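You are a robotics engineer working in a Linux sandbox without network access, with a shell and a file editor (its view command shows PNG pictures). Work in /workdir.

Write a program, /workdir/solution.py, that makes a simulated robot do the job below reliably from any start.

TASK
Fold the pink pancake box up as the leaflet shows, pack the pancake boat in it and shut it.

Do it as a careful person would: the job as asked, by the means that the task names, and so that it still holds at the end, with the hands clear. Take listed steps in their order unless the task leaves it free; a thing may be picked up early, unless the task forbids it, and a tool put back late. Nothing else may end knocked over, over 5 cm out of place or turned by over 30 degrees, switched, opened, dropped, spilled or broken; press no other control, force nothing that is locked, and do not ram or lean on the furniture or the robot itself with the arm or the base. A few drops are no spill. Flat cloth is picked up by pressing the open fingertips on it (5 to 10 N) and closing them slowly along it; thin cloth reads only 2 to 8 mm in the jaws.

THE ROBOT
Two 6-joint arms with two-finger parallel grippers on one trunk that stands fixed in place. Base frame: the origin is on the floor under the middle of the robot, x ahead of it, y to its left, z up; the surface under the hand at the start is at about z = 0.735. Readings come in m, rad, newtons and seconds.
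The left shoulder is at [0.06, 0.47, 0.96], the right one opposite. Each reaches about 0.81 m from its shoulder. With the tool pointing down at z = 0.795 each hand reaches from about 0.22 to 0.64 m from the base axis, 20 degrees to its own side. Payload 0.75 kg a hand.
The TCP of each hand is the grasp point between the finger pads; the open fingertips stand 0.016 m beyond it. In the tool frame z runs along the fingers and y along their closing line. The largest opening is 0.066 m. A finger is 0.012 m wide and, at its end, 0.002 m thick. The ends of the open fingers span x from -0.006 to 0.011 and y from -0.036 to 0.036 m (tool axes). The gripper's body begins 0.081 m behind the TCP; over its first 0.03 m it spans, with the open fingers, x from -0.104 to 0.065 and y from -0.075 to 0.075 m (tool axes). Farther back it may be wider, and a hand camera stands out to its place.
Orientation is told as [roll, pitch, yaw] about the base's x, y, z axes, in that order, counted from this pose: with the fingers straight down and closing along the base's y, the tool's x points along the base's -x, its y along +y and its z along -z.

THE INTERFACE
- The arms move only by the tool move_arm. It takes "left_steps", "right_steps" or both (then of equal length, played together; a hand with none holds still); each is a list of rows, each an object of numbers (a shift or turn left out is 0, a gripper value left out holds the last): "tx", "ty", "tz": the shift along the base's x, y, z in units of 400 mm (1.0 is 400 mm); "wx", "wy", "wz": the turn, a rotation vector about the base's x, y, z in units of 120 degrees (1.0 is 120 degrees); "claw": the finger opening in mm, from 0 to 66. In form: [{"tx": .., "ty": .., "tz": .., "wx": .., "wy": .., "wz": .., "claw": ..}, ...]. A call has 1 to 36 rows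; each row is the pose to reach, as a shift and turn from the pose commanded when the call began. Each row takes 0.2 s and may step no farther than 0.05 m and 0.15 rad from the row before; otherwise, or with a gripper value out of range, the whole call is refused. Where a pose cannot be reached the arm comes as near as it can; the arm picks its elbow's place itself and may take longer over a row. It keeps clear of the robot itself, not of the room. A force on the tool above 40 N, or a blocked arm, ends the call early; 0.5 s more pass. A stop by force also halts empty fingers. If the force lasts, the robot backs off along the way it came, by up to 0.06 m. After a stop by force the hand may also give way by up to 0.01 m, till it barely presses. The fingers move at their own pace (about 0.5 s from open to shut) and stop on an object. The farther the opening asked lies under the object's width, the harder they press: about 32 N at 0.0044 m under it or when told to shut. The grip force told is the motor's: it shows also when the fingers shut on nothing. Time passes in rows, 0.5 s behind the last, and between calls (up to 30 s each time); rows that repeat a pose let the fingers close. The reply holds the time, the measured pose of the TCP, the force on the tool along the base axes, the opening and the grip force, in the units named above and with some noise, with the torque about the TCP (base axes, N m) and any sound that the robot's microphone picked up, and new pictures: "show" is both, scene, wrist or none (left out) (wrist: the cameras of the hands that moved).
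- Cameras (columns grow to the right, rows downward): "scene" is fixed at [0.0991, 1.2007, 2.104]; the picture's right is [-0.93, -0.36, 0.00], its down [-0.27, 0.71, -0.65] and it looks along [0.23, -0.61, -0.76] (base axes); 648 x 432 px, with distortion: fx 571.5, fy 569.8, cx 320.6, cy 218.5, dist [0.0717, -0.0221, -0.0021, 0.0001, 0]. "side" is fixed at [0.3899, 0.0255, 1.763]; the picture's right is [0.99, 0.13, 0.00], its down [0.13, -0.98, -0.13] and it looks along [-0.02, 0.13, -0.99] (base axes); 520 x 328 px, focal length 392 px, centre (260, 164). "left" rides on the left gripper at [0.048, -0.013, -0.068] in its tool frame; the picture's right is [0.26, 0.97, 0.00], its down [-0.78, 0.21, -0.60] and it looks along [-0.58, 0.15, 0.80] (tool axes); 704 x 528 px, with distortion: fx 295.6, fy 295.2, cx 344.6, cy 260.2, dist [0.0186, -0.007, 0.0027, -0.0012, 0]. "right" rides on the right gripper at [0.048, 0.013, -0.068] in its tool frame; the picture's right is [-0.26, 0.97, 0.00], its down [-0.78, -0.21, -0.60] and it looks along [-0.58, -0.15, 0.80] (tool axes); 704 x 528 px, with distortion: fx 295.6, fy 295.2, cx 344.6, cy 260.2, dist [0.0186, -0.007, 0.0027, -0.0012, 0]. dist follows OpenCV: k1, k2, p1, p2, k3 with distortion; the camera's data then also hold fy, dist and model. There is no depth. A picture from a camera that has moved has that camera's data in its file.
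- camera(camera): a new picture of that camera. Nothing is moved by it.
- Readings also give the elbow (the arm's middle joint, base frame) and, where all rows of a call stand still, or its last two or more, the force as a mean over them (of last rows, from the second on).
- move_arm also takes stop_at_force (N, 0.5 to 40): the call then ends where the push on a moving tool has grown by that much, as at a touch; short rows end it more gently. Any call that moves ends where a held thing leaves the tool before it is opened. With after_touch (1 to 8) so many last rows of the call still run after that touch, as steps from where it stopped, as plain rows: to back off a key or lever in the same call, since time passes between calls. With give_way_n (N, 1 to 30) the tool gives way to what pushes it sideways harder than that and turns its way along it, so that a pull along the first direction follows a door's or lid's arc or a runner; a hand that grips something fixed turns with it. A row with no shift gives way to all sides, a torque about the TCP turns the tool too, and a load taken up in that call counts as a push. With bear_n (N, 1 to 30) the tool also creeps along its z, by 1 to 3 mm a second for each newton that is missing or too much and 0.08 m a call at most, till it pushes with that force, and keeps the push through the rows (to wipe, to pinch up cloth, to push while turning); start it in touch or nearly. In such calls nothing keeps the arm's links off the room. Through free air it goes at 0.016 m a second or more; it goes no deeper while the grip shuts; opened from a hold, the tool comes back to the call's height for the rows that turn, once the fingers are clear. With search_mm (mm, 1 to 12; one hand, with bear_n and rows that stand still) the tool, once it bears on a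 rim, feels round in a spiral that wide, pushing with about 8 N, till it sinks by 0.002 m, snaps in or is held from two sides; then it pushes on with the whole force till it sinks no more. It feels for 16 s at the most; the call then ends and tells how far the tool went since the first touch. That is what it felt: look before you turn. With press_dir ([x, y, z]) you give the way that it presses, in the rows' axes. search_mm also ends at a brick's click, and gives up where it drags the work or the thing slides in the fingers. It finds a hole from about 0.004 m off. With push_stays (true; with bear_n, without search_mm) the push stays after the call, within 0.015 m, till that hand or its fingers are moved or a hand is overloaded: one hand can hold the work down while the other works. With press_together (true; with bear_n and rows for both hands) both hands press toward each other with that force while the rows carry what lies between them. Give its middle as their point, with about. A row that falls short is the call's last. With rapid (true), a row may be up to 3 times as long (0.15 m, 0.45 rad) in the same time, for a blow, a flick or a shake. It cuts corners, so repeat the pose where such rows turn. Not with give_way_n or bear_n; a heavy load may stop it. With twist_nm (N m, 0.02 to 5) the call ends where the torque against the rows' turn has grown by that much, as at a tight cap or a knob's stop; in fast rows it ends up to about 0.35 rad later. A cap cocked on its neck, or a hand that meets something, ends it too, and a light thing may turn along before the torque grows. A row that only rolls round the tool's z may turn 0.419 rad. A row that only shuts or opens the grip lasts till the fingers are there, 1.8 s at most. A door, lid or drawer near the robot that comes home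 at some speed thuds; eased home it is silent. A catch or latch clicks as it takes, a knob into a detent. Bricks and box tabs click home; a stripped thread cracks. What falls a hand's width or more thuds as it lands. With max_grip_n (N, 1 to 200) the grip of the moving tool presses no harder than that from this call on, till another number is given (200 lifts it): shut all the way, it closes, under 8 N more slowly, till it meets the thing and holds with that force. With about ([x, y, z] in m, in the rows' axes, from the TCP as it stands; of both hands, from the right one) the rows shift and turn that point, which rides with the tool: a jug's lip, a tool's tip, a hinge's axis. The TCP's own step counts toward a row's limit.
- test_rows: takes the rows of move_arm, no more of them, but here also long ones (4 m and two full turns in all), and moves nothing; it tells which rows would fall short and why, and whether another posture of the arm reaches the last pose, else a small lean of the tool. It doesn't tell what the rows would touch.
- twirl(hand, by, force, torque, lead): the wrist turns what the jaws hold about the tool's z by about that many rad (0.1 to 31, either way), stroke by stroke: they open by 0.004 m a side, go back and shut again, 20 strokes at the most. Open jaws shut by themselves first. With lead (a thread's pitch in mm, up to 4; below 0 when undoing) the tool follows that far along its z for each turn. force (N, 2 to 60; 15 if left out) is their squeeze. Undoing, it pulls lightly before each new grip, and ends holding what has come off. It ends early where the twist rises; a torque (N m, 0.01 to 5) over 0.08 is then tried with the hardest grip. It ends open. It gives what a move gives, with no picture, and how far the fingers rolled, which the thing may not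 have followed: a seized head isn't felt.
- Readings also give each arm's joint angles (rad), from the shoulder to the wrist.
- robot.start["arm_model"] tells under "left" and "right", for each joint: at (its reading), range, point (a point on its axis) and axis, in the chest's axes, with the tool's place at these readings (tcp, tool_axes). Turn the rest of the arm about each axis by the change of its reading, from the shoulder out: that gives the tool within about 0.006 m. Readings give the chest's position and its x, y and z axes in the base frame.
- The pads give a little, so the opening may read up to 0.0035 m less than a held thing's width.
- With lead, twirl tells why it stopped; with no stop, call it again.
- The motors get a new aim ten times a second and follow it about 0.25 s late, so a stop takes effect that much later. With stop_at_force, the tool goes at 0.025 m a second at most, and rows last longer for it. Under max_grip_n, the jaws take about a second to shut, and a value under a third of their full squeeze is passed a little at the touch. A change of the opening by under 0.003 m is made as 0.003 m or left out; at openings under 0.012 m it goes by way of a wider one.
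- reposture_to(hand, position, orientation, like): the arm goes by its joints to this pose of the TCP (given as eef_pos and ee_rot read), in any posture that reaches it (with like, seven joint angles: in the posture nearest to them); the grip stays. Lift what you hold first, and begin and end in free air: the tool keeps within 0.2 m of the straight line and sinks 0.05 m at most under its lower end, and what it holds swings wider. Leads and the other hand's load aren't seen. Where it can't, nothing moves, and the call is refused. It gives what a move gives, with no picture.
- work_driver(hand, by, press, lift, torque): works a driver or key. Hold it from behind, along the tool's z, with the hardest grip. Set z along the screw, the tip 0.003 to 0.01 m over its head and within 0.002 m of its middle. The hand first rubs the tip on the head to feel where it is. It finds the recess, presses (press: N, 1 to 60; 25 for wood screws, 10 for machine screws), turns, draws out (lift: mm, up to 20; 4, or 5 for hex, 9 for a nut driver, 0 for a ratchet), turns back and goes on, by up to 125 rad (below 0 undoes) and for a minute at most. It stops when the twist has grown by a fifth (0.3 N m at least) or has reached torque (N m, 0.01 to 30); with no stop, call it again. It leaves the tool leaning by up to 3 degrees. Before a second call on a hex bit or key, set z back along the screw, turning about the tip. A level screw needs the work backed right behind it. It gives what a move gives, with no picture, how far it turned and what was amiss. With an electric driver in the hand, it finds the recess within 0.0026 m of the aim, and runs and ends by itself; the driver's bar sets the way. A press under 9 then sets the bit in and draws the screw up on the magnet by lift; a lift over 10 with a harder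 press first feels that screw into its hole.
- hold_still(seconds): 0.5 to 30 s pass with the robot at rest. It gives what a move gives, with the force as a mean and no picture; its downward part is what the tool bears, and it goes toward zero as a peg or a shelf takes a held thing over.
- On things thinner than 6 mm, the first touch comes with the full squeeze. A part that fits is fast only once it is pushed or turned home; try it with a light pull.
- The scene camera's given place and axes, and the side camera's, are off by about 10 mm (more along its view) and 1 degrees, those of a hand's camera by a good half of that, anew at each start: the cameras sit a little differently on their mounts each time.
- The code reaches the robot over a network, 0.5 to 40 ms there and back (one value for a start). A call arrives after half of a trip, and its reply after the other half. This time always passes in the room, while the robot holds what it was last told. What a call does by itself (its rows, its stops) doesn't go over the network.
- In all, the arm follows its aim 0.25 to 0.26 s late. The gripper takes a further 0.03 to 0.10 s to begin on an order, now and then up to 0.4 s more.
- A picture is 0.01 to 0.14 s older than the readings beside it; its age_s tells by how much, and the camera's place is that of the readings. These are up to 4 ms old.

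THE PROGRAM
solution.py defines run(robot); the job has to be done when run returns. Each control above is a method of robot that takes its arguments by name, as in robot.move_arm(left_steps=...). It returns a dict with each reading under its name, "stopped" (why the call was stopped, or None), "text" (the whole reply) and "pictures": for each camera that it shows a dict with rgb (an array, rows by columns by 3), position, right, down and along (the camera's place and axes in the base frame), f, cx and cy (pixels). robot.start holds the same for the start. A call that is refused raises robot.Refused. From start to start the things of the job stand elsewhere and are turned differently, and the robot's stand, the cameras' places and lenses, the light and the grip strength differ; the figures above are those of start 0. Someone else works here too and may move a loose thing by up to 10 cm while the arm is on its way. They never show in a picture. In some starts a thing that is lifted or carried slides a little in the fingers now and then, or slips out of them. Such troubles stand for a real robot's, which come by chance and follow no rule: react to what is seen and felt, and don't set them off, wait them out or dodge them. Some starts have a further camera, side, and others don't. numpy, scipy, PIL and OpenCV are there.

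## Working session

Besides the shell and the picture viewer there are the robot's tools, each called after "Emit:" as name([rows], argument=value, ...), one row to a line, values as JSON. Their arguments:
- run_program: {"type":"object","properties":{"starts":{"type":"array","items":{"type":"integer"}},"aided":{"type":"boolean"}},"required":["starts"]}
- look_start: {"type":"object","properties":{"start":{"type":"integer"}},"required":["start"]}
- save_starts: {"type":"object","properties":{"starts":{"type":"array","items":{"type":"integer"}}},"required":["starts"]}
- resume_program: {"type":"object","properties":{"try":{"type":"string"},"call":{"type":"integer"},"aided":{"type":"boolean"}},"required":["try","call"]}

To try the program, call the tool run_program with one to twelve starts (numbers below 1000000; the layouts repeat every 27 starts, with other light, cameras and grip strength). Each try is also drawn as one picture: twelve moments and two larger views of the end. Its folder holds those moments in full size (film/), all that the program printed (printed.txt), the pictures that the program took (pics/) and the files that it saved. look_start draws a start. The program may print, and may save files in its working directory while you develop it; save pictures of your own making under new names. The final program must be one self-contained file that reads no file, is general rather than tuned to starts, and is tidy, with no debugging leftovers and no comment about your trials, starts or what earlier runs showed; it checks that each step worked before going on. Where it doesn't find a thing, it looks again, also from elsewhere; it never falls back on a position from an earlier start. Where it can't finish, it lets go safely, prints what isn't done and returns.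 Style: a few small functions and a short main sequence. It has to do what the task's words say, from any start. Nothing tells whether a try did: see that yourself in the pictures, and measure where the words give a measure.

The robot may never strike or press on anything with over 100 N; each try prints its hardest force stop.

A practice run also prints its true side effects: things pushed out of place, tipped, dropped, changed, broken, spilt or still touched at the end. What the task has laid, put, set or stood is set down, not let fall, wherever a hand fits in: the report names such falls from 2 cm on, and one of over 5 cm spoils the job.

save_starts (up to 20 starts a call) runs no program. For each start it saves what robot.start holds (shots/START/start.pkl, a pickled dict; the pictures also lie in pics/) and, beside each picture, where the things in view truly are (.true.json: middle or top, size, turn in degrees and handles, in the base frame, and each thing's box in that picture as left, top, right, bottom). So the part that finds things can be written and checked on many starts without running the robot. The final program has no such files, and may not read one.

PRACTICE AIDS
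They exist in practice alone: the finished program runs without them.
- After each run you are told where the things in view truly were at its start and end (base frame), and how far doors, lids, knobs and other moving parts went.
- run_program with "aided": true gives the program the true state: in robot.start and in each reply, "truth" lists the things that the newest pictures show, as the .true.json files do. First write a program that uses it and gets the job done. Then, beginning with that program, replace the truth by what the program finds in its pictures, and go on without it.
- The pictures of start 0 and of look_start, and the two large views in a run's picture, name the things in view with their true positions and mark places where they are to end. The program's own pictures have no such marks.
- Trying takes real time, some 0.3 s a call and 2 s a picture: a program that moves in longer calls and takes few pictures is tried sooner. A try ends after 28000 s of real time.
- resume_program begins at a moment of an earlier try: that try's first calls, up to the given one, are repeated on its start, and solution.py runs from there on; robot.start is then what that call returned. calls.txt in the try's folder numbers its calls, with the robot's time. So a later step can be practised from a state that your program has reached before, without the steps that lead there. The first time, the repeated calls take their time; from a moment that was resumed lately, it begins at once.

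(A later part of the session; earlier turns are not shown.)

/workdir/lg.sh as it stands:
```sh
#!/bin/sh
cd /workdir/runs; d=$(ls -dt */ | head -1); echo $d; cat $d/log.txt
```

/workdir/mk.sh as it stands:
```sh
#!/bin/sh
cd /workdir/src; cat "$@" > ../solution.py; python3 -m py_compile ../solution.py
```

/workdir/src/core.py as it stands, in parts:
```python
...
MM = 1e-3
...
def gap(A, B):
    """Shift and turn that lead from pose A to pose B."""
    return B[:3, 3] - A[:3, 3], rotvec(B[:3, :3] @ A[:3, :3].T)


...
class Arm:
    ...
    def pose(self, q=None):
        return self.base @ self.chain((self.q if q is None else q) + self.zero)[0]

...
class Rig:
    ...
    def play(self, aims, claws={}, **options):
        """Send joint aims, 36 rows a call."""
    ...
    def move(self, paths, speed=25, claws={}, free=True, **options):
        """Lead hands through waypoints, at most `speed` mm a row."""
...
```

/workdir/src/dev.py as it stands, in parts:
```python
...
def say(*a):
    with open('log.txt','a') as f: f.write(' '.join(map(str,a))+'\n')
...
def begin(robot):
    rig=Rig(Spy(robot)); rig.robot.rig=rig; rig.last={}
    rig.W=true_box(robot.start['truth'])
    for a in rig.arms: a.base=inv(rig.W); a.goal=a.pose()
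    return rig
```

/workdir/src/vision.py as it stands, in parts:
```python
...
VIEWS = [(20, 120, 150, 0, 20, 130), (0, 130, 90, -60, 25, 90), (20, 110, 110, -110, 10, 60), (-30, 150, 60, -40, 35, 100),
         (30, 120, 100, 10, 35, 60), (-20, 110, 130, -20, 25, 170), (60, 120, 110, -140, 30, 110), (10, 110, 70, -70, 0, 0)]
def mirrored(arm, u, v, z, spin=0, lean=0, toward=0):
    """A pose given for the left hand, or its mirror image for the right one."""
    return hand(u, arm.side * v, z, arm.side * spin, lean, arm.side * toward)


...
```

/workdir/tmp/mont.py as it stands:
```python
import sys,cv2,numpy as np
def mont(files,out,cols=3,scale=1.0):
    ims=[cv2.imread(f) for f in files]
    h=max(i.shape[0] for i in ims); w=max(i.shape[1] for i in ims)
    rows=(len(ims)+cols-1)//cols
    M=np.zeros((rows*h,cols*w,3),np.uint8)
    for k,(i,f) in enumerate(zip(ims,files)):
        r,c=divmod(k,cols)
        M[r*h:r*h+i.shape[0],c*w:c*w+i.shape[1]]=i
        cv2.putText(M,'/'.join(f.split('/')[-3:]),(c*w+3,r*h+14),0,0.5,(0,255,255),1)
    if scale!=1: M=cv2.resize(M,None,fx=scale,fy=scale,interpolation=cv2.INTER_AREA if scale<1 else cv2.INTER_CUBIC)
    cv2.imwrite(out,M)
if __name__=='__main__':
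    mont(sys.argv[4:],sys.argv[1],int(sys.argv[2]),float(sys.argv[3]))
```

Emit:
run_program(starts=[10], aided=true)

```text
start 10: the program ran to its end; ended at 53 s after 41 calls; force stops 0; side effects: pancake box is still touched; pancake box right inner is still touched; picture: runs/008_start10/film.png
truly, at the start (base frame, m): pink pancake box middle [0.305, 0.002, 0.736], turned -92.0 degrees; pancake boat middle [0.484, -0.24, 0.753], turned 55.0 degrees; pink pancake box inside top [0.309, 0.001, 0.738], turned -92.0 degrees; pink pancake box left outer wall middle [0.309, 0.129, 0.736], turned to -0.0 degrees (shut 90.0, open 0.0); pink pancake box left back ear middle [0.395, 0.12, 0.736], turned to 0.0 degrees (shut 90.0, open 0.0); pink pancake box left wall top middle [0.31, 0.161, 0.736], turned to 0.0 degrees (shut 90.0, open 0.0); pink pancake box left inner wall middle [0.311, 0.193, 0.736], turned to 0.0 degrees (shut 90.0, open 0.0); pink pancake box right inner wall middle [0.3, -0.19, 0.736], turned to 0.0 degrees (shut 90.0, open 0.0); pink pancake box back wall middle [0.393, -0.001, 0.736], turned to -0.0 degrees (shut 90.0, open 0.0); pink pancake box left front ear middle [0.222, 0.125, 0.736], turned to -0.0 degrees (shut 90.0, open 0.0); pink pancake box right wall top middle [0.301, -0.158, 0.736], turned to 0.0 degrees (shut 90.0, open 0.0); pink pancake box left lid wing middle [0.484, 0.105, 0.736], turned to 0.0 degrees (shut 90.0, open 0.0); pink pancake box right outer wall middle [0.302, -0.126, 0.736], turned to -0.0 degrees (shut 90.0, open 0.0); pink pancake box front wall middle [0.218, 0.004, 0.736], turned to 0.0 degrees (shut 90.0, open 0.0); pink pancake box right back ear middle [0.389, -0.122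, 0.736], turned to 0.0 degrees (shut 90.0, open 0.0); pink pancake box lid middle [0.48, -0.003, 0.736], turned to -0.0 degrees (shut 90.0, open 0.0)
truly, at the end (base frame, m): pink pancake box middle [0.308, 0.015, 0.736], turned -90.0 degrees; pancake boat middle [0.484, -0.24, 0.753], turned 55.0 degrees; pink pancake box inside top [0.312, 0.015, 0.738], turned -90.0 degrees; pink pancake box right inner wall middle [0.307, -0.176, 0.736], turned to 0.0 degrees (shut 90.0, open 0.0); pink pancake box right wall top middle [0.307, -0.144, 0.736], turned to -0.0 degrees (shut 90.0, open 0.0); pink pancake box right outer wall middle [0.308, -0.112, 0.736], turned to 0.0 degrees (shut 90.0, open 0.0); pink pancake box back wall middle [0.396, 0.015, 0.737], turned to 0.0 degrees (shut 90.0, open 0.0); pink pancake box front wall middle [0.22, 0.016, 0.737], turned to 0.0 degrees (shut 90.0, open 0.0); pink pancake box right back ear middle [0.394, -0.106, 0.737], turned to 0.0 degrees (shut 90.0, open 0.0); pink pancake box right front ear middle [0.221, -0.105, 0.737], turned to 0.0 degrees (shut 90.0, open 0.0); pink pancake box left outer wall middle [0.309, 0.143, 0.737], turned to 0.0 degrees (shut 90.0, open 0.0); pink pancake box left back ear middle [0.395, 0.136, 0.737], turned to 0.0 degrees (shut 90.0, open 0.0); pink pancake box left front ear middle [0.222, 0.137, 0.737], turned to 0.0 degrees (shut 90.0, open 0.0); pink pancake box left wall top middle [0.309, 0.175, 0.737], turned to -0.0 degrees (shut 90.0, open 0.0); pink pancake box lid middle [0.483, 0.015, 0.737], turned to 0.0 degrees (shut 90.0, open 0.0); pink pancake box right lid wing middle [0.483, -0.094, 0.737], turned to 0.0 degrees (shut 90.0, open 0.0)
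truly, parts that move: pink pancake box left outer wall turns from 90 (shut) to 0 (open) degrees: -0 at the start, -0 to -0 on the way, 0 at the end; pink pancake box left back ear turns from 90 (shut) to 0 (open) degrees: 0 at the start, 0 to 0 on the way, 0 at the end; pink pancake box left wall top turns from 90 (shut) to 0 (open) degrees: 0 at the start, 0 to 0 on the way, -0 at the end; pink pancake box left inner wall turns from 90 (shut) to 0 (open) degrees: 0 at the start, 0 to 0 on the way, -0 at the end; pink pancake box right inner wall turns from 90 (shut) to 0 (open) degrees: 0 at the start, 0 to 0 on the way, 0 at the end; pink pancake box back wall turns from 90 (shut) to 0 (open) degrees: -0 at the start, -0 to -0 on the way, 0 at the end; pink pancake box left front ear turns from 90 (shut) to 0 (open) degrees: -0 at the start, -0 to -0 on the way, 0 at the end; pink pancake box right wall top turns from 90 (shut) to 0 (open) degrees: 0 at the start, 0 to 0 on the way, -0 at the end
```

```bash
cd /workdir; ./lg.sh; cat > lp.sh <<'E'
#!/bin/bash
# lp.sh n cols scale : montage of last n pictures of the newest run
cd /workdir/runs; d=$(ls -dt */ | head -1); python3 ../tmp/mont.py ../tmp/a.png ${2:-2} ${3:-0.8} $(ls $d/pics/*.png | tail -${1:-4})
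E
chmod +x lp.sh; ./lp.sh 4
```

```text
008_start10/
[[17.4, 6.1, -8.2, -25.9, -20.5, -4.3], [5.1, 7.2, 3.8, 12.2, 2.3, 16.7]]
[[13.0, -2.4, -16.2, -5.4, -5.8, 5.2], [3.3, 9.2, 3.5, -3.6, 2.3, -4.5]]
#25 over box [0 0 0] -0.0 t0  | l tip [-7.1 -3.2 28.5] err [-7.1 -3.2 -1.5] F [-2  4  3] | r tip [   0.9 -200.    49.3] err [0.9 4.7 3.1] F [2 1 3]
#26 settle box [0 0 0] -0.0 t0  | l tip [ 2.9  2.  27.9] err [ 2.9  2.  -2.1] F [ 2 -5 -2] | r tip [   0.7 -204.5   46.5] err [0.7 0.2 0.3] F [2 1 1]
#27 settle box [0 0 0] -0.0 t0  | l tip [-1.4 -1.1 28.7] err [-1.4 -1.1 -1.3] F [ 3 -5 -3] | r tip [  -1.1 -205.8   46.8] err [-1.1 -1.   0.6] F [-3 -2  2]
#28 settle box [0 0 0] -0.0 t0  | l tip [ 1.5  1.3 28. ] err [ 1.5  1.3 -2. ] F [ 4 -6 -5] | r tip [  -1.  -203.5   47. ] err [-1.   1.2  0.8] F [-1 -2  2]
#29 near box [0 0 0] -0.0 t0  | l tip [-3.1  0.4 12.8] err [-3.1  0.4  2.8] F [-1  1  3] | r tip [  -1.2 -206.5   27.8] err [-1.2 -1.8 -1.4] F [-2 -1  4]
[[8.7, 1.4, -9.0, -32.2, -24.5, 34.1], [3.8, 9.6, 4.1, 7.7, 2.9, 7.1]]
[[0.1, 7.6, -21.4, -28.3, 3.0, 19.0], [3.5, 9.2, 4.7, -6.4, 2.4, -6.6]]
SAVED cal call 29
#31 down box [ 1 -3  0] -0.0 t0  | l tip [ 1.9 -0.9  4.8] err [ 1.9 -0.9  4.8] F [-5  8  9] | r tip [   0.  -202.7   22.7] err [ 0.  -0.   1.5] F [-7 -9 15]
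#32 -222 box [ 1 -3  0] 0.6 t0  | r tip [   0.6 -202.5   22.5] err [ 0.6 -5.8  1.3] F [-12 -17  23]
#33 -219 box [ 2 -3  0] 0.6 t0  | r tip [   1.3 -201.5   22.6] err [ 1.3 -7.8  1.4] F [-12 -18  26]
#34 -216 box [ 2 -3  0] 0.6 t0  | r tip [   3.4 -198.9   22.8] err [ 3.4 -8.2  1.6] F [-11 -18  23]
#36 -213 box [ 2 -1  0] 0.6 t0  | r tip [   6.9 -194.3   22.8] err [ 6.9 -6.6  1.6] F [-3 -9 12]
#37 -210 box [3 3 0] 0.6 t0  | r tip [   6.3 -189.7   22.8] err [ 6.3 -5.   1.6] F [-3 -9 10]
#38 -205 box [3 8 0] 1.1 t0  | r tip [   6.9 -184.3   22.9] err [ 6.9 -4.6  1.7] F [-3 -8 10]
#39 -200 box [ 3 13  0] 1.7 t0  | r tip [   6.3 -179.4   23. ] err [ 6.3 -4.7  1.8] F [-2 -9 12]
```

View /workdir/tmp/a.png

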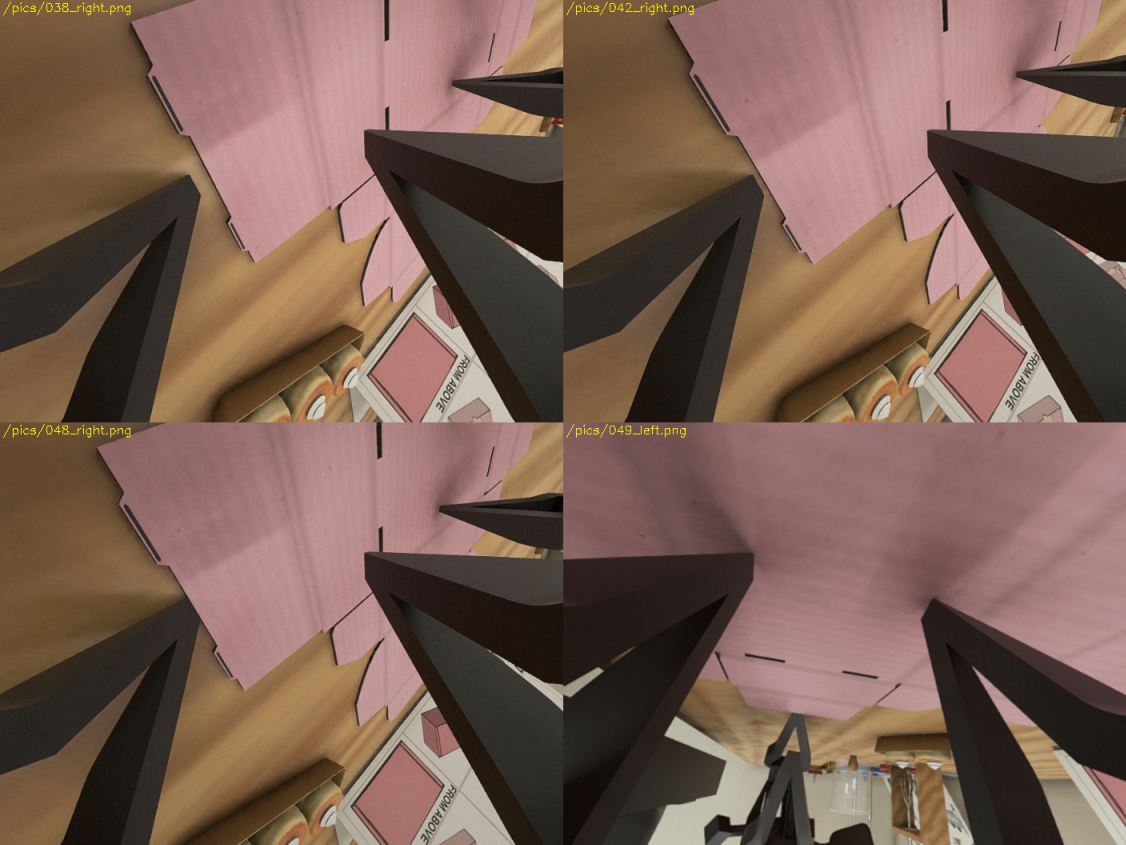

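```bash
cd /workdir; cat > src/exp.py <<'E'
def run(robot):
    rig=begin(robot); L,R=rig.arms
    def pr(tag,a):
        say(tag,'t%.1f'%rig.reply['t'],((a.aim-a.q)/MM).round().astype(int),a.way.astype(int),(gap(a.goal,a.pose())[0]/MM).round(1),a.q.round(2))
    rig.move({R:[mirrored(R,0,250,150)]},free=False)
    for view,sp in zip(VIEWS,(25,25,25,25,10,10,10,10)):
        rig.move({L:[mirrored(L,*view)]},free=False,speed=sp); pr('move',L)
        for k in range(2):
            rig.play({L:[L.aim]}); pr('hold',L)
E
./mk.sh core.py vision.py dev.py exp.py
```

```text
(no output)
```

Emit:
run_program(starts=[10], aided=true)

```text
start 10: the program ran to its end; ended at 44 s after 25 calls; force stops 0; side effects: none; picture: runs/009_start10/film.png
truly, at the start (base frame, m): pink pancake box middle [0.305, 0.002, 0.736], turned -92.0 degrees; pancake boat middle [0.484, -0.24, 0.753], turned 55.0 degrees; pink pancake box inside top [0.309, 0.001, 0.738], turned -92.0 degrees; pink pancake box left outer wall middle [0.309, 0.129, 0.736], turned to -0.0 degrees (shut 90.0, open 0.0); pink pancake box left back ear middle [0.395, 0.12, 0.736], turned to 0.0 degrees (shut 90.0, open 0.0); pink pancake box left wall top middle [0.31, 0.161, 0.736], turned to 0.0 degrees (shut 90.0, open 0.0); pink pancake box left inner wall middle [0.311, 0.193, 0.736], turned to 0.0 degrees (shut 90.0, open 0.0); pink pancake box right inner wall middle [0.3, -0.19, 0.736], turned to 0.0 degrees (shut 90.0, open 0.0); pink pancake box back wall middle [0.393, -0.001, 0.736], turned to -0.0 degrees (shut 90.0, open 0.0); pink pancake box left front ear middle [0.222, 0.125, 0.736], turned to -0.0 degrees (shut 90.0, open 0.0); pink pancake box right wall top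 middle [0.301, -0.158, 0.736], turned to 0.0 degrees (shut 90.0, open 0.0); pink pancake box left lid wing middle [0.484, 0.105, 0.736], turned to 0.0 degrees (shut 90.0, open 0.0); pink pancake box right outer wall middle [0.302, -0.126, 0.736], turned to -0.0 degrees (shut 90.0, open 0.0); pink pancake box front wall middle [0.218, 0.004, 0.736], turned to 0.0 degrees (shut 90.0, open 0.0); pink pancake box right back ear middle [0.389, -0.122, 0.736], turned to 0.0 degrees (shut 90.0, open 0.0); pink pancake box lid middle [0.48, -0.003, 0.736], turned to -0.0 degrees (shut 90.0, open 0.0)
truly, at the end (base frame, m): pink pancake box middle [0.305, 0.002, 0.736], turned -92.0 degrees; pancake boat middle [0.484, -0.24, 0.753], turned 55.0 degrees; pink pancake box inside top [0.309, 0.001, 0.738], turned -92.0 degrees; pink pancake box left outer wall middle [0.309, 0.129, 0.736], turned to -0.0 degrees (shut 90.0, open 0.0); pink pancake box left wall top middle [0.31, 0.161, 0.736], turned to 0.0 degrees (shut 90.0, open 0.0); pink pancake box left back ear middle [0.395, 0.12, 0.736], turned to 0.0 degrees (shut 90.0, open 0.0); pink pancake box left inner wall middle [0.311, 0.193, 0.736], turned to 0.0 degrees (shut 90.0, open 0.0); pink pancake box left front ear middle [0.222, 0.125, 0.736], turned to -0.0 degrees (shut 90.0, open 0.0); pink pancake box back wall middle [0.393, -0.001, 0.736], turned to -0.0 degrees (shut 90.0, open 0.0); pink pancake box front wall middle [0.218, 0.004, 0.736], turned to 0.0 degrees (shut 90.0, open 0.0); pink pancake box right inner wall middle [0.3, -0.19, 0.736], turned to 0.0 degrees (shut 90.0, open 0.0); pink pancake box left lid wing middle [0.484, 0.105, 0.736], turned to 0.0 degrees (shut 90.0, open 0.0); pink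 pancake box right wall top middle [0.301, -0.158, 0.736], turned to 0.0 degrees (shut 90.0, open 0.0); pink pancake box right outer wall middle [0.302, -0.126, 0.736], turned to -0.0 degrees (shut 90.0, open 0.0); pink pancake box lid middle [0.48, -0.003, 0.736], turned to -0.0 degrees (shut 90.0, open 0.0); pink pancake box right back ear middle [0.389, -0.122, 0.736], turned to 0.0 degrees (shut 90.0, open 0.0)
truly, parts that move: pink pancake box left outer wall turns from 90 (shut) to 0 (open) degrees: -0 at the start, -0 to -0 on the way, -0 at the end; pink pancake box left back ear turns from 90 (shut) to 0 (open) degrees: 0 at the start, 0 to 0 on the way, 0 at the end; pink pancake box left wall top turns from 90 (shut) to 0 (open) degrees: 0 at the start, 0 to 0 on the way, 0 at the end; pink pancake box left inner wall turns from 90 (shut) to 0 (open) degrees: 0 at the start, 0 to 0 on the way, 0 at the end; pink pancake box right inner wall turns from 90 (shut) to 0 (open) degrees: 0 at the start, 0 to 0 on the way, 0 at the end; pink pancake box back wall turns from 90 (shut) to 0 (open) degrees: -0 at the start, -0 to -0 on the way, -0 at the end; pink pancake box left front ear turns from 90 (shut) to 0 (open) degrees: -0 at the start, -0 to -0 on the way, -0 at the end; pink pancake box right wall top turns from 90 (shut) to 0 (open) degrees: 0 at the start, 0 to 0 on the way, 0 at the end
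```

```bash
cd /workdir; ./lg.sh
```

```text
009_start10/
move t4.5 [-3 -2 -3 -3 -7  1] [-1 -1  1 -1 -1 -1] [0.9 1.1 8.2] [ 0.91  0.16  1.94 -0.01  0.68  0.88]
hold t5.2 [-2 -2 -4 -3 -6  1] [-1 -1  1 -1 -1 -1] [0.9 1.2 8.1] [ 0.91  0.16  1.94 -0.01  0.68  0.87]
hold t6.0 [-2 -2 -4 -3 -6  1] [-1 -1  1 -1 -1 -1] [0.9 1.2 8.1] [ 0.91  0.16  1.94 -0.01  0.68  0.87]
move t9.1 [  7  17  -4 -16 -19  10] [-1  1  1  1  1 -1] [-2.3  0.9  6. ] [ 0.77  0.27  2.07  0.63  0.6  -0.79]
hold t9.8 [  7  17  -4 -16 -18  10] [-1  1  1  1  1 -1] [-2.4  0.9  5.9] [ 0.77  0.27  2.07  0.63  0.6  -0.79]
hold t10.5 [  7  17  -5 -17 -18  11] [-1  1  1  1  1 -1] [-2.5  1.   5.8] [ 0.77  0.27  2.07  0.63  0.6  -0.79]
move t13.7 [ 14   2   7 -20 -41  11] [ 1  1 -1 -1  1 -1] [0.4 3.3 5.5] [ 0.84  0.42  1.65  0.2   1.05 -1.21]
hold t14.4 [ 12   2   7 -17 -41  11] [ 1  1 -1 -1  1 -1] [0.2 2.9 5.4] [ 0.85  0.42  1.65  0.2   1.05 -1.21]
hold t15.1 [ 12   2   8 -17 -41  11] [ 1  1 -1 -1  1 -1] [0.2 2.8 5.4] [ 0.85  0.42  1.65  0.2   1.05 -1.21]
move t18.6 [ 14   5  -3  37 -22 -34] [ 1 -1  1  1 -1 -1] [ 1.3 -0.2 10.1] [ 0.76  0.23  2.37  1.51  0.38 -1.38]
hold t19.4 [ 14   5  -4  34 -22 -32] [ 1 -1  1  1 -1 -1] [ 1.3 -0.1 10.1] [ 0.76  0.23  2.37  1.52  0.38 -1.38]
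hold t20.1 [ 14   6  -5  33 -22 -31] [ 1 -1  1  1 -1 -1] [ 1.2  0.  10.1] [ 0.76  0.23  2.37  1.52  0.38 -1.38]
move t23.8 [ -1  23 -28  -6   9   2] [-1  1 -1 -1  1  1] [-0.9  3.1  4.6] [0.61 0.46 1.79 0.74 1.   0.3 ]
hold t24.5 [ -1  23 -28  -6   9   2] [-1  1 -1 -1  1  1] [-0.8  3.1  4.6] [0.61 0.46 1.79 0.74 1.   0.3 ]
hold t25.3 [ -1  22 -26  -5   7   3] [-1  1 -1 -1  1  1] [-0.7  3.   4.7] [0.61 0.46 1.79 0.74 1.   0.3 ]
move t29.0 [  5   1  -8 -11  11  12] [ 1 -1  1 -1  1  1] [0.6 0.3 7.8] [ 1.17  0.2   1.98 -0.53  0.75  1.14]
hold t29.7 [  5   1  -9 -11  11  12] [ 1 -1  1 -1  1  1] [0.5 0.5 7.8] [ 1.17  0.2   1.98 -0.53  0.75  1.14]
hold t30.4 [ 4  1 -9 -9  9 10] [ 1 -1  1 -1  1  1] [0.2 0.7 7.8] [ 1.17  0.2   1.98 -0.53  0.75  1.15]
move t36.6 [ -1  10   7  41 -44 -47] [-1  1 -1  1  1 -1] [-2.2 -0.6  6. ] [ 0.74  0.28  1.98  0.56  0.5  -2.17]
hold t37.3 [ -1  10   8  40 -45 -45] [-1  1 -1  1  1 -1] [-2.1 -0.7  6.1] [ 0.74  0.28  1.98  0.56  0.5  -2.17]
hold t38.0 [ -1  10   8  41 -46 -45] [-1  1 -1  1  1 -1] [-2.  -0.7  6.2] [ 0.74  0.28  1.98  0.56  0.5  -2.17]
move t42.4 [ 11  14 -16 -21  -5  22] [ 1  1 -1  1  1  1] [-2.9 -0.3  4.7] [ 0.94  0.5   1.67  0.03  0.97 -0.32]
hold t43.1 [ 10  13 -15 -20  -8  19] [ 1  1 -1  1  1  1] [-3.  -0.2  4.6] [ 0.94  0.5   1.67  0.03  0.98 -0.32]
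hold t43.8 [ 10  13 -14 -20  -8  19] [ 1  1 -1  1  1  1] [-3.  -0.3  4.6] [ 0.94  0.5   1.67  0.03  0.98 -0.32]
```

```bash
cd /workdir; ls; ls src runs tmp
```

```text
__pycache__
lg.sh
lp.sh
mk.sh
pics
runs
shots
solution.py
src
start0
tmp
runs:
003_start0
004_start22
004_start8
004_start9
005_start0
006_start10
007_start10
008_start10
009_start10

src:
core.py
dev.py
exp.py
vision.py

tmp:
T002.npy
a.png
b.png
cam.py
f1.py
f2.py
fit.py
k1.pkl
k1.py
k2.py
k3.py
l1.py
l2.py
l3.py
l4.py
lay.py
mont.py
plot.py
r1.py
```

```bash
cd /workdir; cat src/core.py; cat src/dev.py; cat src/exp.py; cat mk.sh lg.sh lp.sh
```

```text
import cv2
import numpy as np
from scipy.ndimage import map_coordinates
from scipy.optimize import least_squares
from scipy.spatial.transform import Rotation

MM = 1e-3
DOWN = np.diag([-1.0, 1.0, -1.0])
TIP = np.array([3.4, 0.0, 16.0]) * MM
JOINTS = [0, 1, 3, 4, 5, 6]
SLACK = np.array([1, 1.2, 1.5, 4, 3, 6]) * MM


class Unfinished(Exception):
    """A step cannot be done."""


# ---------------------------------------------------------------- geometry

def rotation(vec):
    return cv2.Rodrigues(np.asarray(vec, float))[0]


def rotvec(R):
    return Rotation.from_matrix(R).as_rotvec()


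def frame(R=np.eye(3), p=(0, 0, 0)):
    T = np.eye(4)
    T[:3, :3], T[:3, 3] = R, p
    return T


def twist(x):
    return frame(rotation(x[:3]), x[3:6])


def hinge(axis, point, angle):
    R = rotation(np.multiply(axis, angle))
    return frame(R, point - R @ point)


def flat(x, y, yaw, z=0.0):
    return frame(rotation([0, 0, yaw]), [x, y, z])


def apply(T, points):
    return np.asarray(points) @ T[:3, :3].T + T[:3, 3]


def unit(v):
    return v / np.linalg.norm(v, axis=-1, keepdims=True)


def gap(A, B):
    """Shift and turn that lead from pose A to pose B."""
    return B[:3, 3] - A[:3, 3], rotvec(B[:3, :3] @ A[:3, :3].T)


inv = np.linalg.inv


# ---------------------------------------------------------------- arms

class Arm:
    """One arm. Poses are those of the point between the fingertips."""

    def __init__(self, name, start):
        model = start["arm_model"][name]
        chest = np.array(start["chest position"])
        self.name, self.side = name, 1 if name == "left" else -1
        self.axes = unit(np.array(model["axis"])[JOINTS])
        self.points = np.array(model["point"])[JOINTS] + chest
        self.limits = np.array(model["range"])[JOINTS]
        self.q0 = np.array(model["at"])[JOINTS]
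        R = Rotation.from_matrix(np.transpose(model["tool_axes"])).as_matrix()
        self.tip0 = frame(R, model["tcp"] + chest + R @ TIP)
        self.base, self.zero = np.eye(4), np.zeros(6)
        self.read(start)
        self.mount = inv(self.chain(self.q)[0]) @ camera_pose(start["pictures"][name])
        self.aim = self.q.copy()
        self.way = np.zeros(6)
        self.lag = np.array([[0, -11, -6, 0, 0, 0], [3, 13, 7, 12, 5, 4]]).T * MM
        self.doubt = np.array([np.diag([8.0, 3.0]) ** 2 * MM ** 2] * 6)
        self.goal = self.pose()

    def chain(self, q):
        T, axes, points = np.eye(4), [], []
        for axis, point, angle in zip(self.axes, self.points, q - self.q0):
            axes.append(T[:3, :3] @ axis)
            points.append(apply(T, point))
            T = T @ hinge(axis, point, angle)
        T = T @ self.tip0
        return T, np.hstack([np.cross(axes, T[:3, 3] - points), axes]).T

    def solve(self, goal, q):
        for _ in range(40):
            T, J = self.chain(q)
            miss = np.concatenate(gap(T, goal))
            if np.abs(miss).max() < 1e-5:
                return q
            step = np.linalg.solve(J.T @ J + 1e-6 * np.eye(6), J.T @ miss)
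            q = q + step / max(1, np.abs(step).max() / 0.3)
        return None

    def read(self, reply):
        R = Rotation.from_euler("xyz", reply[self.name + "_ee_rot"]).as_matrix() @ DOWN
        q = np.array(reply[self.name + "_joint angles"])[JOINTS]
        exact = self.solve(frame(R, reply[self.name + "_eef_pos"] + R @ TIP), q)
        self.q = q if exact is None else exact
        self.width = reply[self.name + "_width"]
        self.force = np.array(reply[self.name + "_wrist_force"])

    def pose(self, q=None):
        return self.base @ self.chain((self.q if q is None else q) + self.zero)[0]

    def joints(self, goal, near):
        q = self.solve(inv(self.base) @ goal, near + self.zero)
        if q is None or np.any(q - self.zero < self.limits[:, 0] + 0.03) or np.any(q - self.zero > self.limits[:, 1] - 0.03):
            raise Unfinished(f"the {self.name} hand cannot reach {goal[:3, 3].round(3)}")
        return q - self.zero

    def lead(self, path):
        """Joint aims that make the sticky joints follow a path of poses."""
        q, aims = self.q, []
        for goal in path:
            wanted = self.joints(goal, q)
            moving = np.abs(wanted - q) > SLACK
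            self.way = np.where(moving, np.sign(wanted - q), self.way)
            q = np.where(moving, wanted, q)
            aims.append(wanted + self.lag[:, 0] + self.lag[:, 1] * self.way)
        return aims

    def learn(self, before):
        """Update each joint's droop and dead band from how far it trails its aim."""
        for j in range(6):
            slid = (self.q[j] - before[j]) * self.way[j]
            self.doubt[j, 0, 0] += (1.5 * MM) ** 2 + min(0.02 * np.abs(self.q - before).max(), 4 * MM) ** 2
            h = np.array([1, self.way[j]])
            surprise = self.aim[j] - self.q[j] - h @ self.lag[j]
            if abs(slid) > MM or surprise * self.way[j] > 0:
                gain = self.doubt[j] @ h / (h @ self.doubt[j] @ h + (2 * MM) ** 2)
                self.lag[j] += gain * surprise
                self.doubt[j] -= np.outer(gain, h @ self.doubt[j])

    def rows(self, aims, claws):
        tcp = frame(p=-TIP)
        first, rows = self.chain(self.aim)[0] @ tcp, []
        for aim, claw in zip(aims, claws):
            shift, turn = gap(first, self.chain(aim)[0] @ tcp)
            rows.append(dict(zip(("tx", "ty", "tz", "wx", "wy", "wz"), np.r_[shift / 0.4, turn / np.radians(120)].tolist())))
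            if claw is not None:
                rows[-1]["claw"] = float(claw)
        return rows


def between(A, B, step):
    shift, turn = gap(A, B)
    n = int(np.ceil(max(np.linalg.norm(shift) / step, np.linalg.norm(turn) / min(0.1, 8 * step), 1e-6)))
    return [frame(rotation(turn * k / n) @ A[:3, :3], A[:3, 3] + shift * k / n) for k in range(1, n + 1)]


class Rig:
    """Both arms and their cameras."""

    def __init__(self, robot):
        self.robot, self.reply = robot, robot.start
        self.arms = self.left, self.right = Arm("left", robot.start), Arm("right", robot.start)

    def play(self, aims, claws={}, **options):
        """Send joint aims, 36 rows a call."""
        count = max(len(a) for a in aims.values())
        for k in range(0, count, 36):
            rows = range(k, min(k + 36, count))
            part = {arm: [a[min(i, len(a) - 1)] for i in rows] for arm, a in aims.items()}
            steps = {arm.name + "_steps": arm.rows(a, [claws.get(arm)] * len(a)) for arm, a in part.items()}
            self.reply = self.robot.move_arm(**steps, **options)
            for arm in self.arms:
                arm.read(self.reply)
            for arm, a in part.items():
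                arm.aim = a[-1]
            if self.reply["stopped"]:
                for arm in part:
                    arm.aim, arm.goal, arm.way = arm.q.copy(), arm.pose(), np.zeros(6)
                return False
        return True

    def move(self, paths, speed=25, claws={}, free=True, **options):
        """Lead hands through waypoints, at most `speed` mm a row."""
        aims = {}
        for arm, waypoints in paths.items():
            path = [arm.goal]
            for goal in waypoints:
                path += between(path[-1], goal, speed * MM)
            if speed > 6 and len(path) > 2:
                shift, turn = gap(path[-1], path[-2])
                path[-1:-1] = [frame(rotation(turn * k) @ path[-1][:3, :3], path[-1][:3, 3] + shift * k) for k in (0.4, 0.12)]
            aims[arm], arm.goal = arm.lead(path[1:]), path[-1]
        before = {arm: arm.q for arm in paths}
        done = self.play(aims, claws, **options)
        if done and free:
            for arm in paths:
                arm.learn(before[arm])
        return done

    def settle(self, arms, tolerance=1.2, tries=3):
        """Creep until the fingertips are where they should be."""
        for _ in range(tries):
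            off = [arm for arm in arms if np.linalg.norm(gap(arm.pose(), arm.goal)[0]) > tolerance * MM]
            if not off:
                return
            self.move({arm: [arm.goal] for arm in off})

    def grip(self, claws, rows=2, **options):
        return self.play({arm: [arm.aim] * rows for arm in claws}, claws, **options)

    def look(self, camera):
        self.reply_look = self.robot.camera(camera=camera)
        return self.reply_look["pictures"][camera]


def hand(u, v, z, spin=0, lean=0, toward=0):
    """Fingertip pose from mm and degrees: the wrist leans toward the heading `toward`."""
    a, b = np.radians(toward), np.radians(lean)
    R = rotation([-np.sin(a) * b, np.cos(a) * b, 0]) @ rotation([0, 0, np.radians(spin)]) @ DOWN
    return frame(R, np.array([u, v, z]) * MM)


def finger(pose, side, claw):
    """Hand pose that puts the inner edge of one fingertip (side +1 or -1 along the tool's y) at `pose`."""
    return pose @ frame(p=[0, -side * claw / 2 * MM, 0])


import pickle, os, time
np.set_printoptions(suppress=True, linewidth=170)
SHORT={'left':'L','right':'R','front':'f','back':'b','wall':'W','outer':'o','inner':'i','top':'t','ear':'E','lid':'lid','wing':'wing','tuck':'tuck','flap':''}
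def true_box(truth):
    T={t['name']:t for t in truth}
    b=T.get('pink pancake box')
    if b is None: return None
    yaw=np.radians(b['yaw']+90)
    ys=[]
    for n,s in(('left outer wall',0),('right outer wall',np.pi),('front wall',-np.pi/2),('back wall',np.pi/2)):
        t=T.get('pink pancake box '+n)
        if t: ys.append((np.arctan2(t['axis'][1],t['axis'][0])+s-yaw+np.pi)%(2*np.pi)-np.pi)
    if ys: yaw+=np.mean(ys)
    return flat(b['centre'][0],b['centre'][1],yaw,b['centre'][2]-.001)
def state(rig,tag='',cams=()):
    truth={}
    for t in rig.reply.get('truth',[]): truth[t['name']]=t
    for c in cams:
        rig.look(c)
        for t in rig.reply_look.get('truth',[]): truth[t['name']]=t
    s=''
    B=true_box(truth.values())
    if B is not None:
        B=inv(rig.W)@B; rig.true=B; s+='box %s %.1f t%s '%((B[:3,3]/MM).round().astype(int),np.degrees(np.arctan2(B[1,0],B[0,0])),truth['pink pancake box']['tilt'])
    rig.angles={''.join(SHORT[w] for w in n.split()[3:]):t['now'] for n,t in truth.items() if 'now' in t and n.startswith('pink')}
    s+=' '.join('%s=%d'%kv for kv in sorted(rig.angles.items()) if abs(kv[1])>.5)
    for a in rig.arms:
        if a.name+'_steps' in rig.last: s+=' | %s tip %s err %s F %s'%(a.name[0],(a.pose()[:3,3]/MM).round(1),(gap(a.goal,a.pose())[0]/MM).round(1),a.force.round().astype(int))
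    extra=[l for l in rig.reply['text'].split('\n') if any(w in l for w in('sound','heard','click','stopped in','reach','thud'))]
    say('#%d'%rig.robot.n,tag,s,*extra)
def say(*a):
    with open('log.txt','a') as f: f.write(' '.join(map(str,a))+'\n')
class Spy:
    def __init__(s,robot,n=0): s.r=robot; s.start=robot.start; s.n=n; s.Refused=robot.Refused; s.rig=None
    def __getattr__(s,k):
        f=getattr(s.r,k)
        def g(**kw):
            r=f(**kw); s.n+=1
            if s.rig is not None and k=='move_arm': s.rig.last=kw
            return r
        return g
def save(rig,name):
    robot=rig.robot; rig.robot=None; rl=rig.__dict__.pop('reply_look',None)
    d=dict(n=robot.n,arms=[a.__dict__ for a in rig.arms],extra={k:v for k,v in rig.__dict__.items() if k not in('arms','left','right','robot','reply')})
    pickle.dump(d,open(name+'.pkl','wb')); rig.robot=robot; say('SAVED',name,'call',robot.n)
def restore(robot,path):
    d=pickle.load(open('/workdir/runs/'+path+'.pkl','rb'))
    rig=Rig.__new__(Rig); rig.robot=Spy(robot,d['n']); rig.robot.rig=rig; rig.reply=robot.start
    rig.arms=rig.left,rig.right=Arm.__new__(Arm),Arm.__new__(Arm)
    for a,v in zip(rig.arms,d['arms']): a.__dict__.update(v)
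    rig.__dict__.update(d['extra'])
    return rig
def begin(robot):
    rig=Rig(Spy(robot)); rig.robot.rig=rig; rig.last={}
    rig.W=true_box(robot.start['truth'])
    for a in rig.arms: a.base=inv(rig.W); a.goal=a.pose()
    return rig


def run(robot):
    rig=begin(robot); L,R=rig.arms
    def pr(tag,a):
        say(tag,'t%.1f'%rig.reply['t'],((a.aim-a.q)/MM).round().astype(int),a.way.astype(int),(gap(a.goal,a.pose())[0]/MM).round(1),a.q.round(2))
    rig.move({R:[mirrored(R,0,250,150)]},free=False)
    for view,sp in zip(VIEWS,(25,25,25,25,10,10,10,10)):
        rig.move({L:[mirrored(L,*view)]},free=False,speed=sp); pr('move',L)
        for k in range(2):
            rig.play({L:[L.aim]}); pr('hold',L)
#!/bin/sh
cd /workdir/src; cat "$@" > ../solution.py; python3 -m py_compile ../solution.py
#!/bin/sh
cd /workdir/runs; d=$(ls -dt */ | head -1); echo $d; cat $d/log.txt
#!/bin/bash
# lp.sh n cols scale : montage of last n pictures of the newest run
cd /workdir/runs; d=$(ls -dt */ | head -1); python3 ../tmp/mont.py ../tmp/a.png ${2:-2} ${3:-0.8} $(ls $d/pics/*.png | tail -${1:-4})
```

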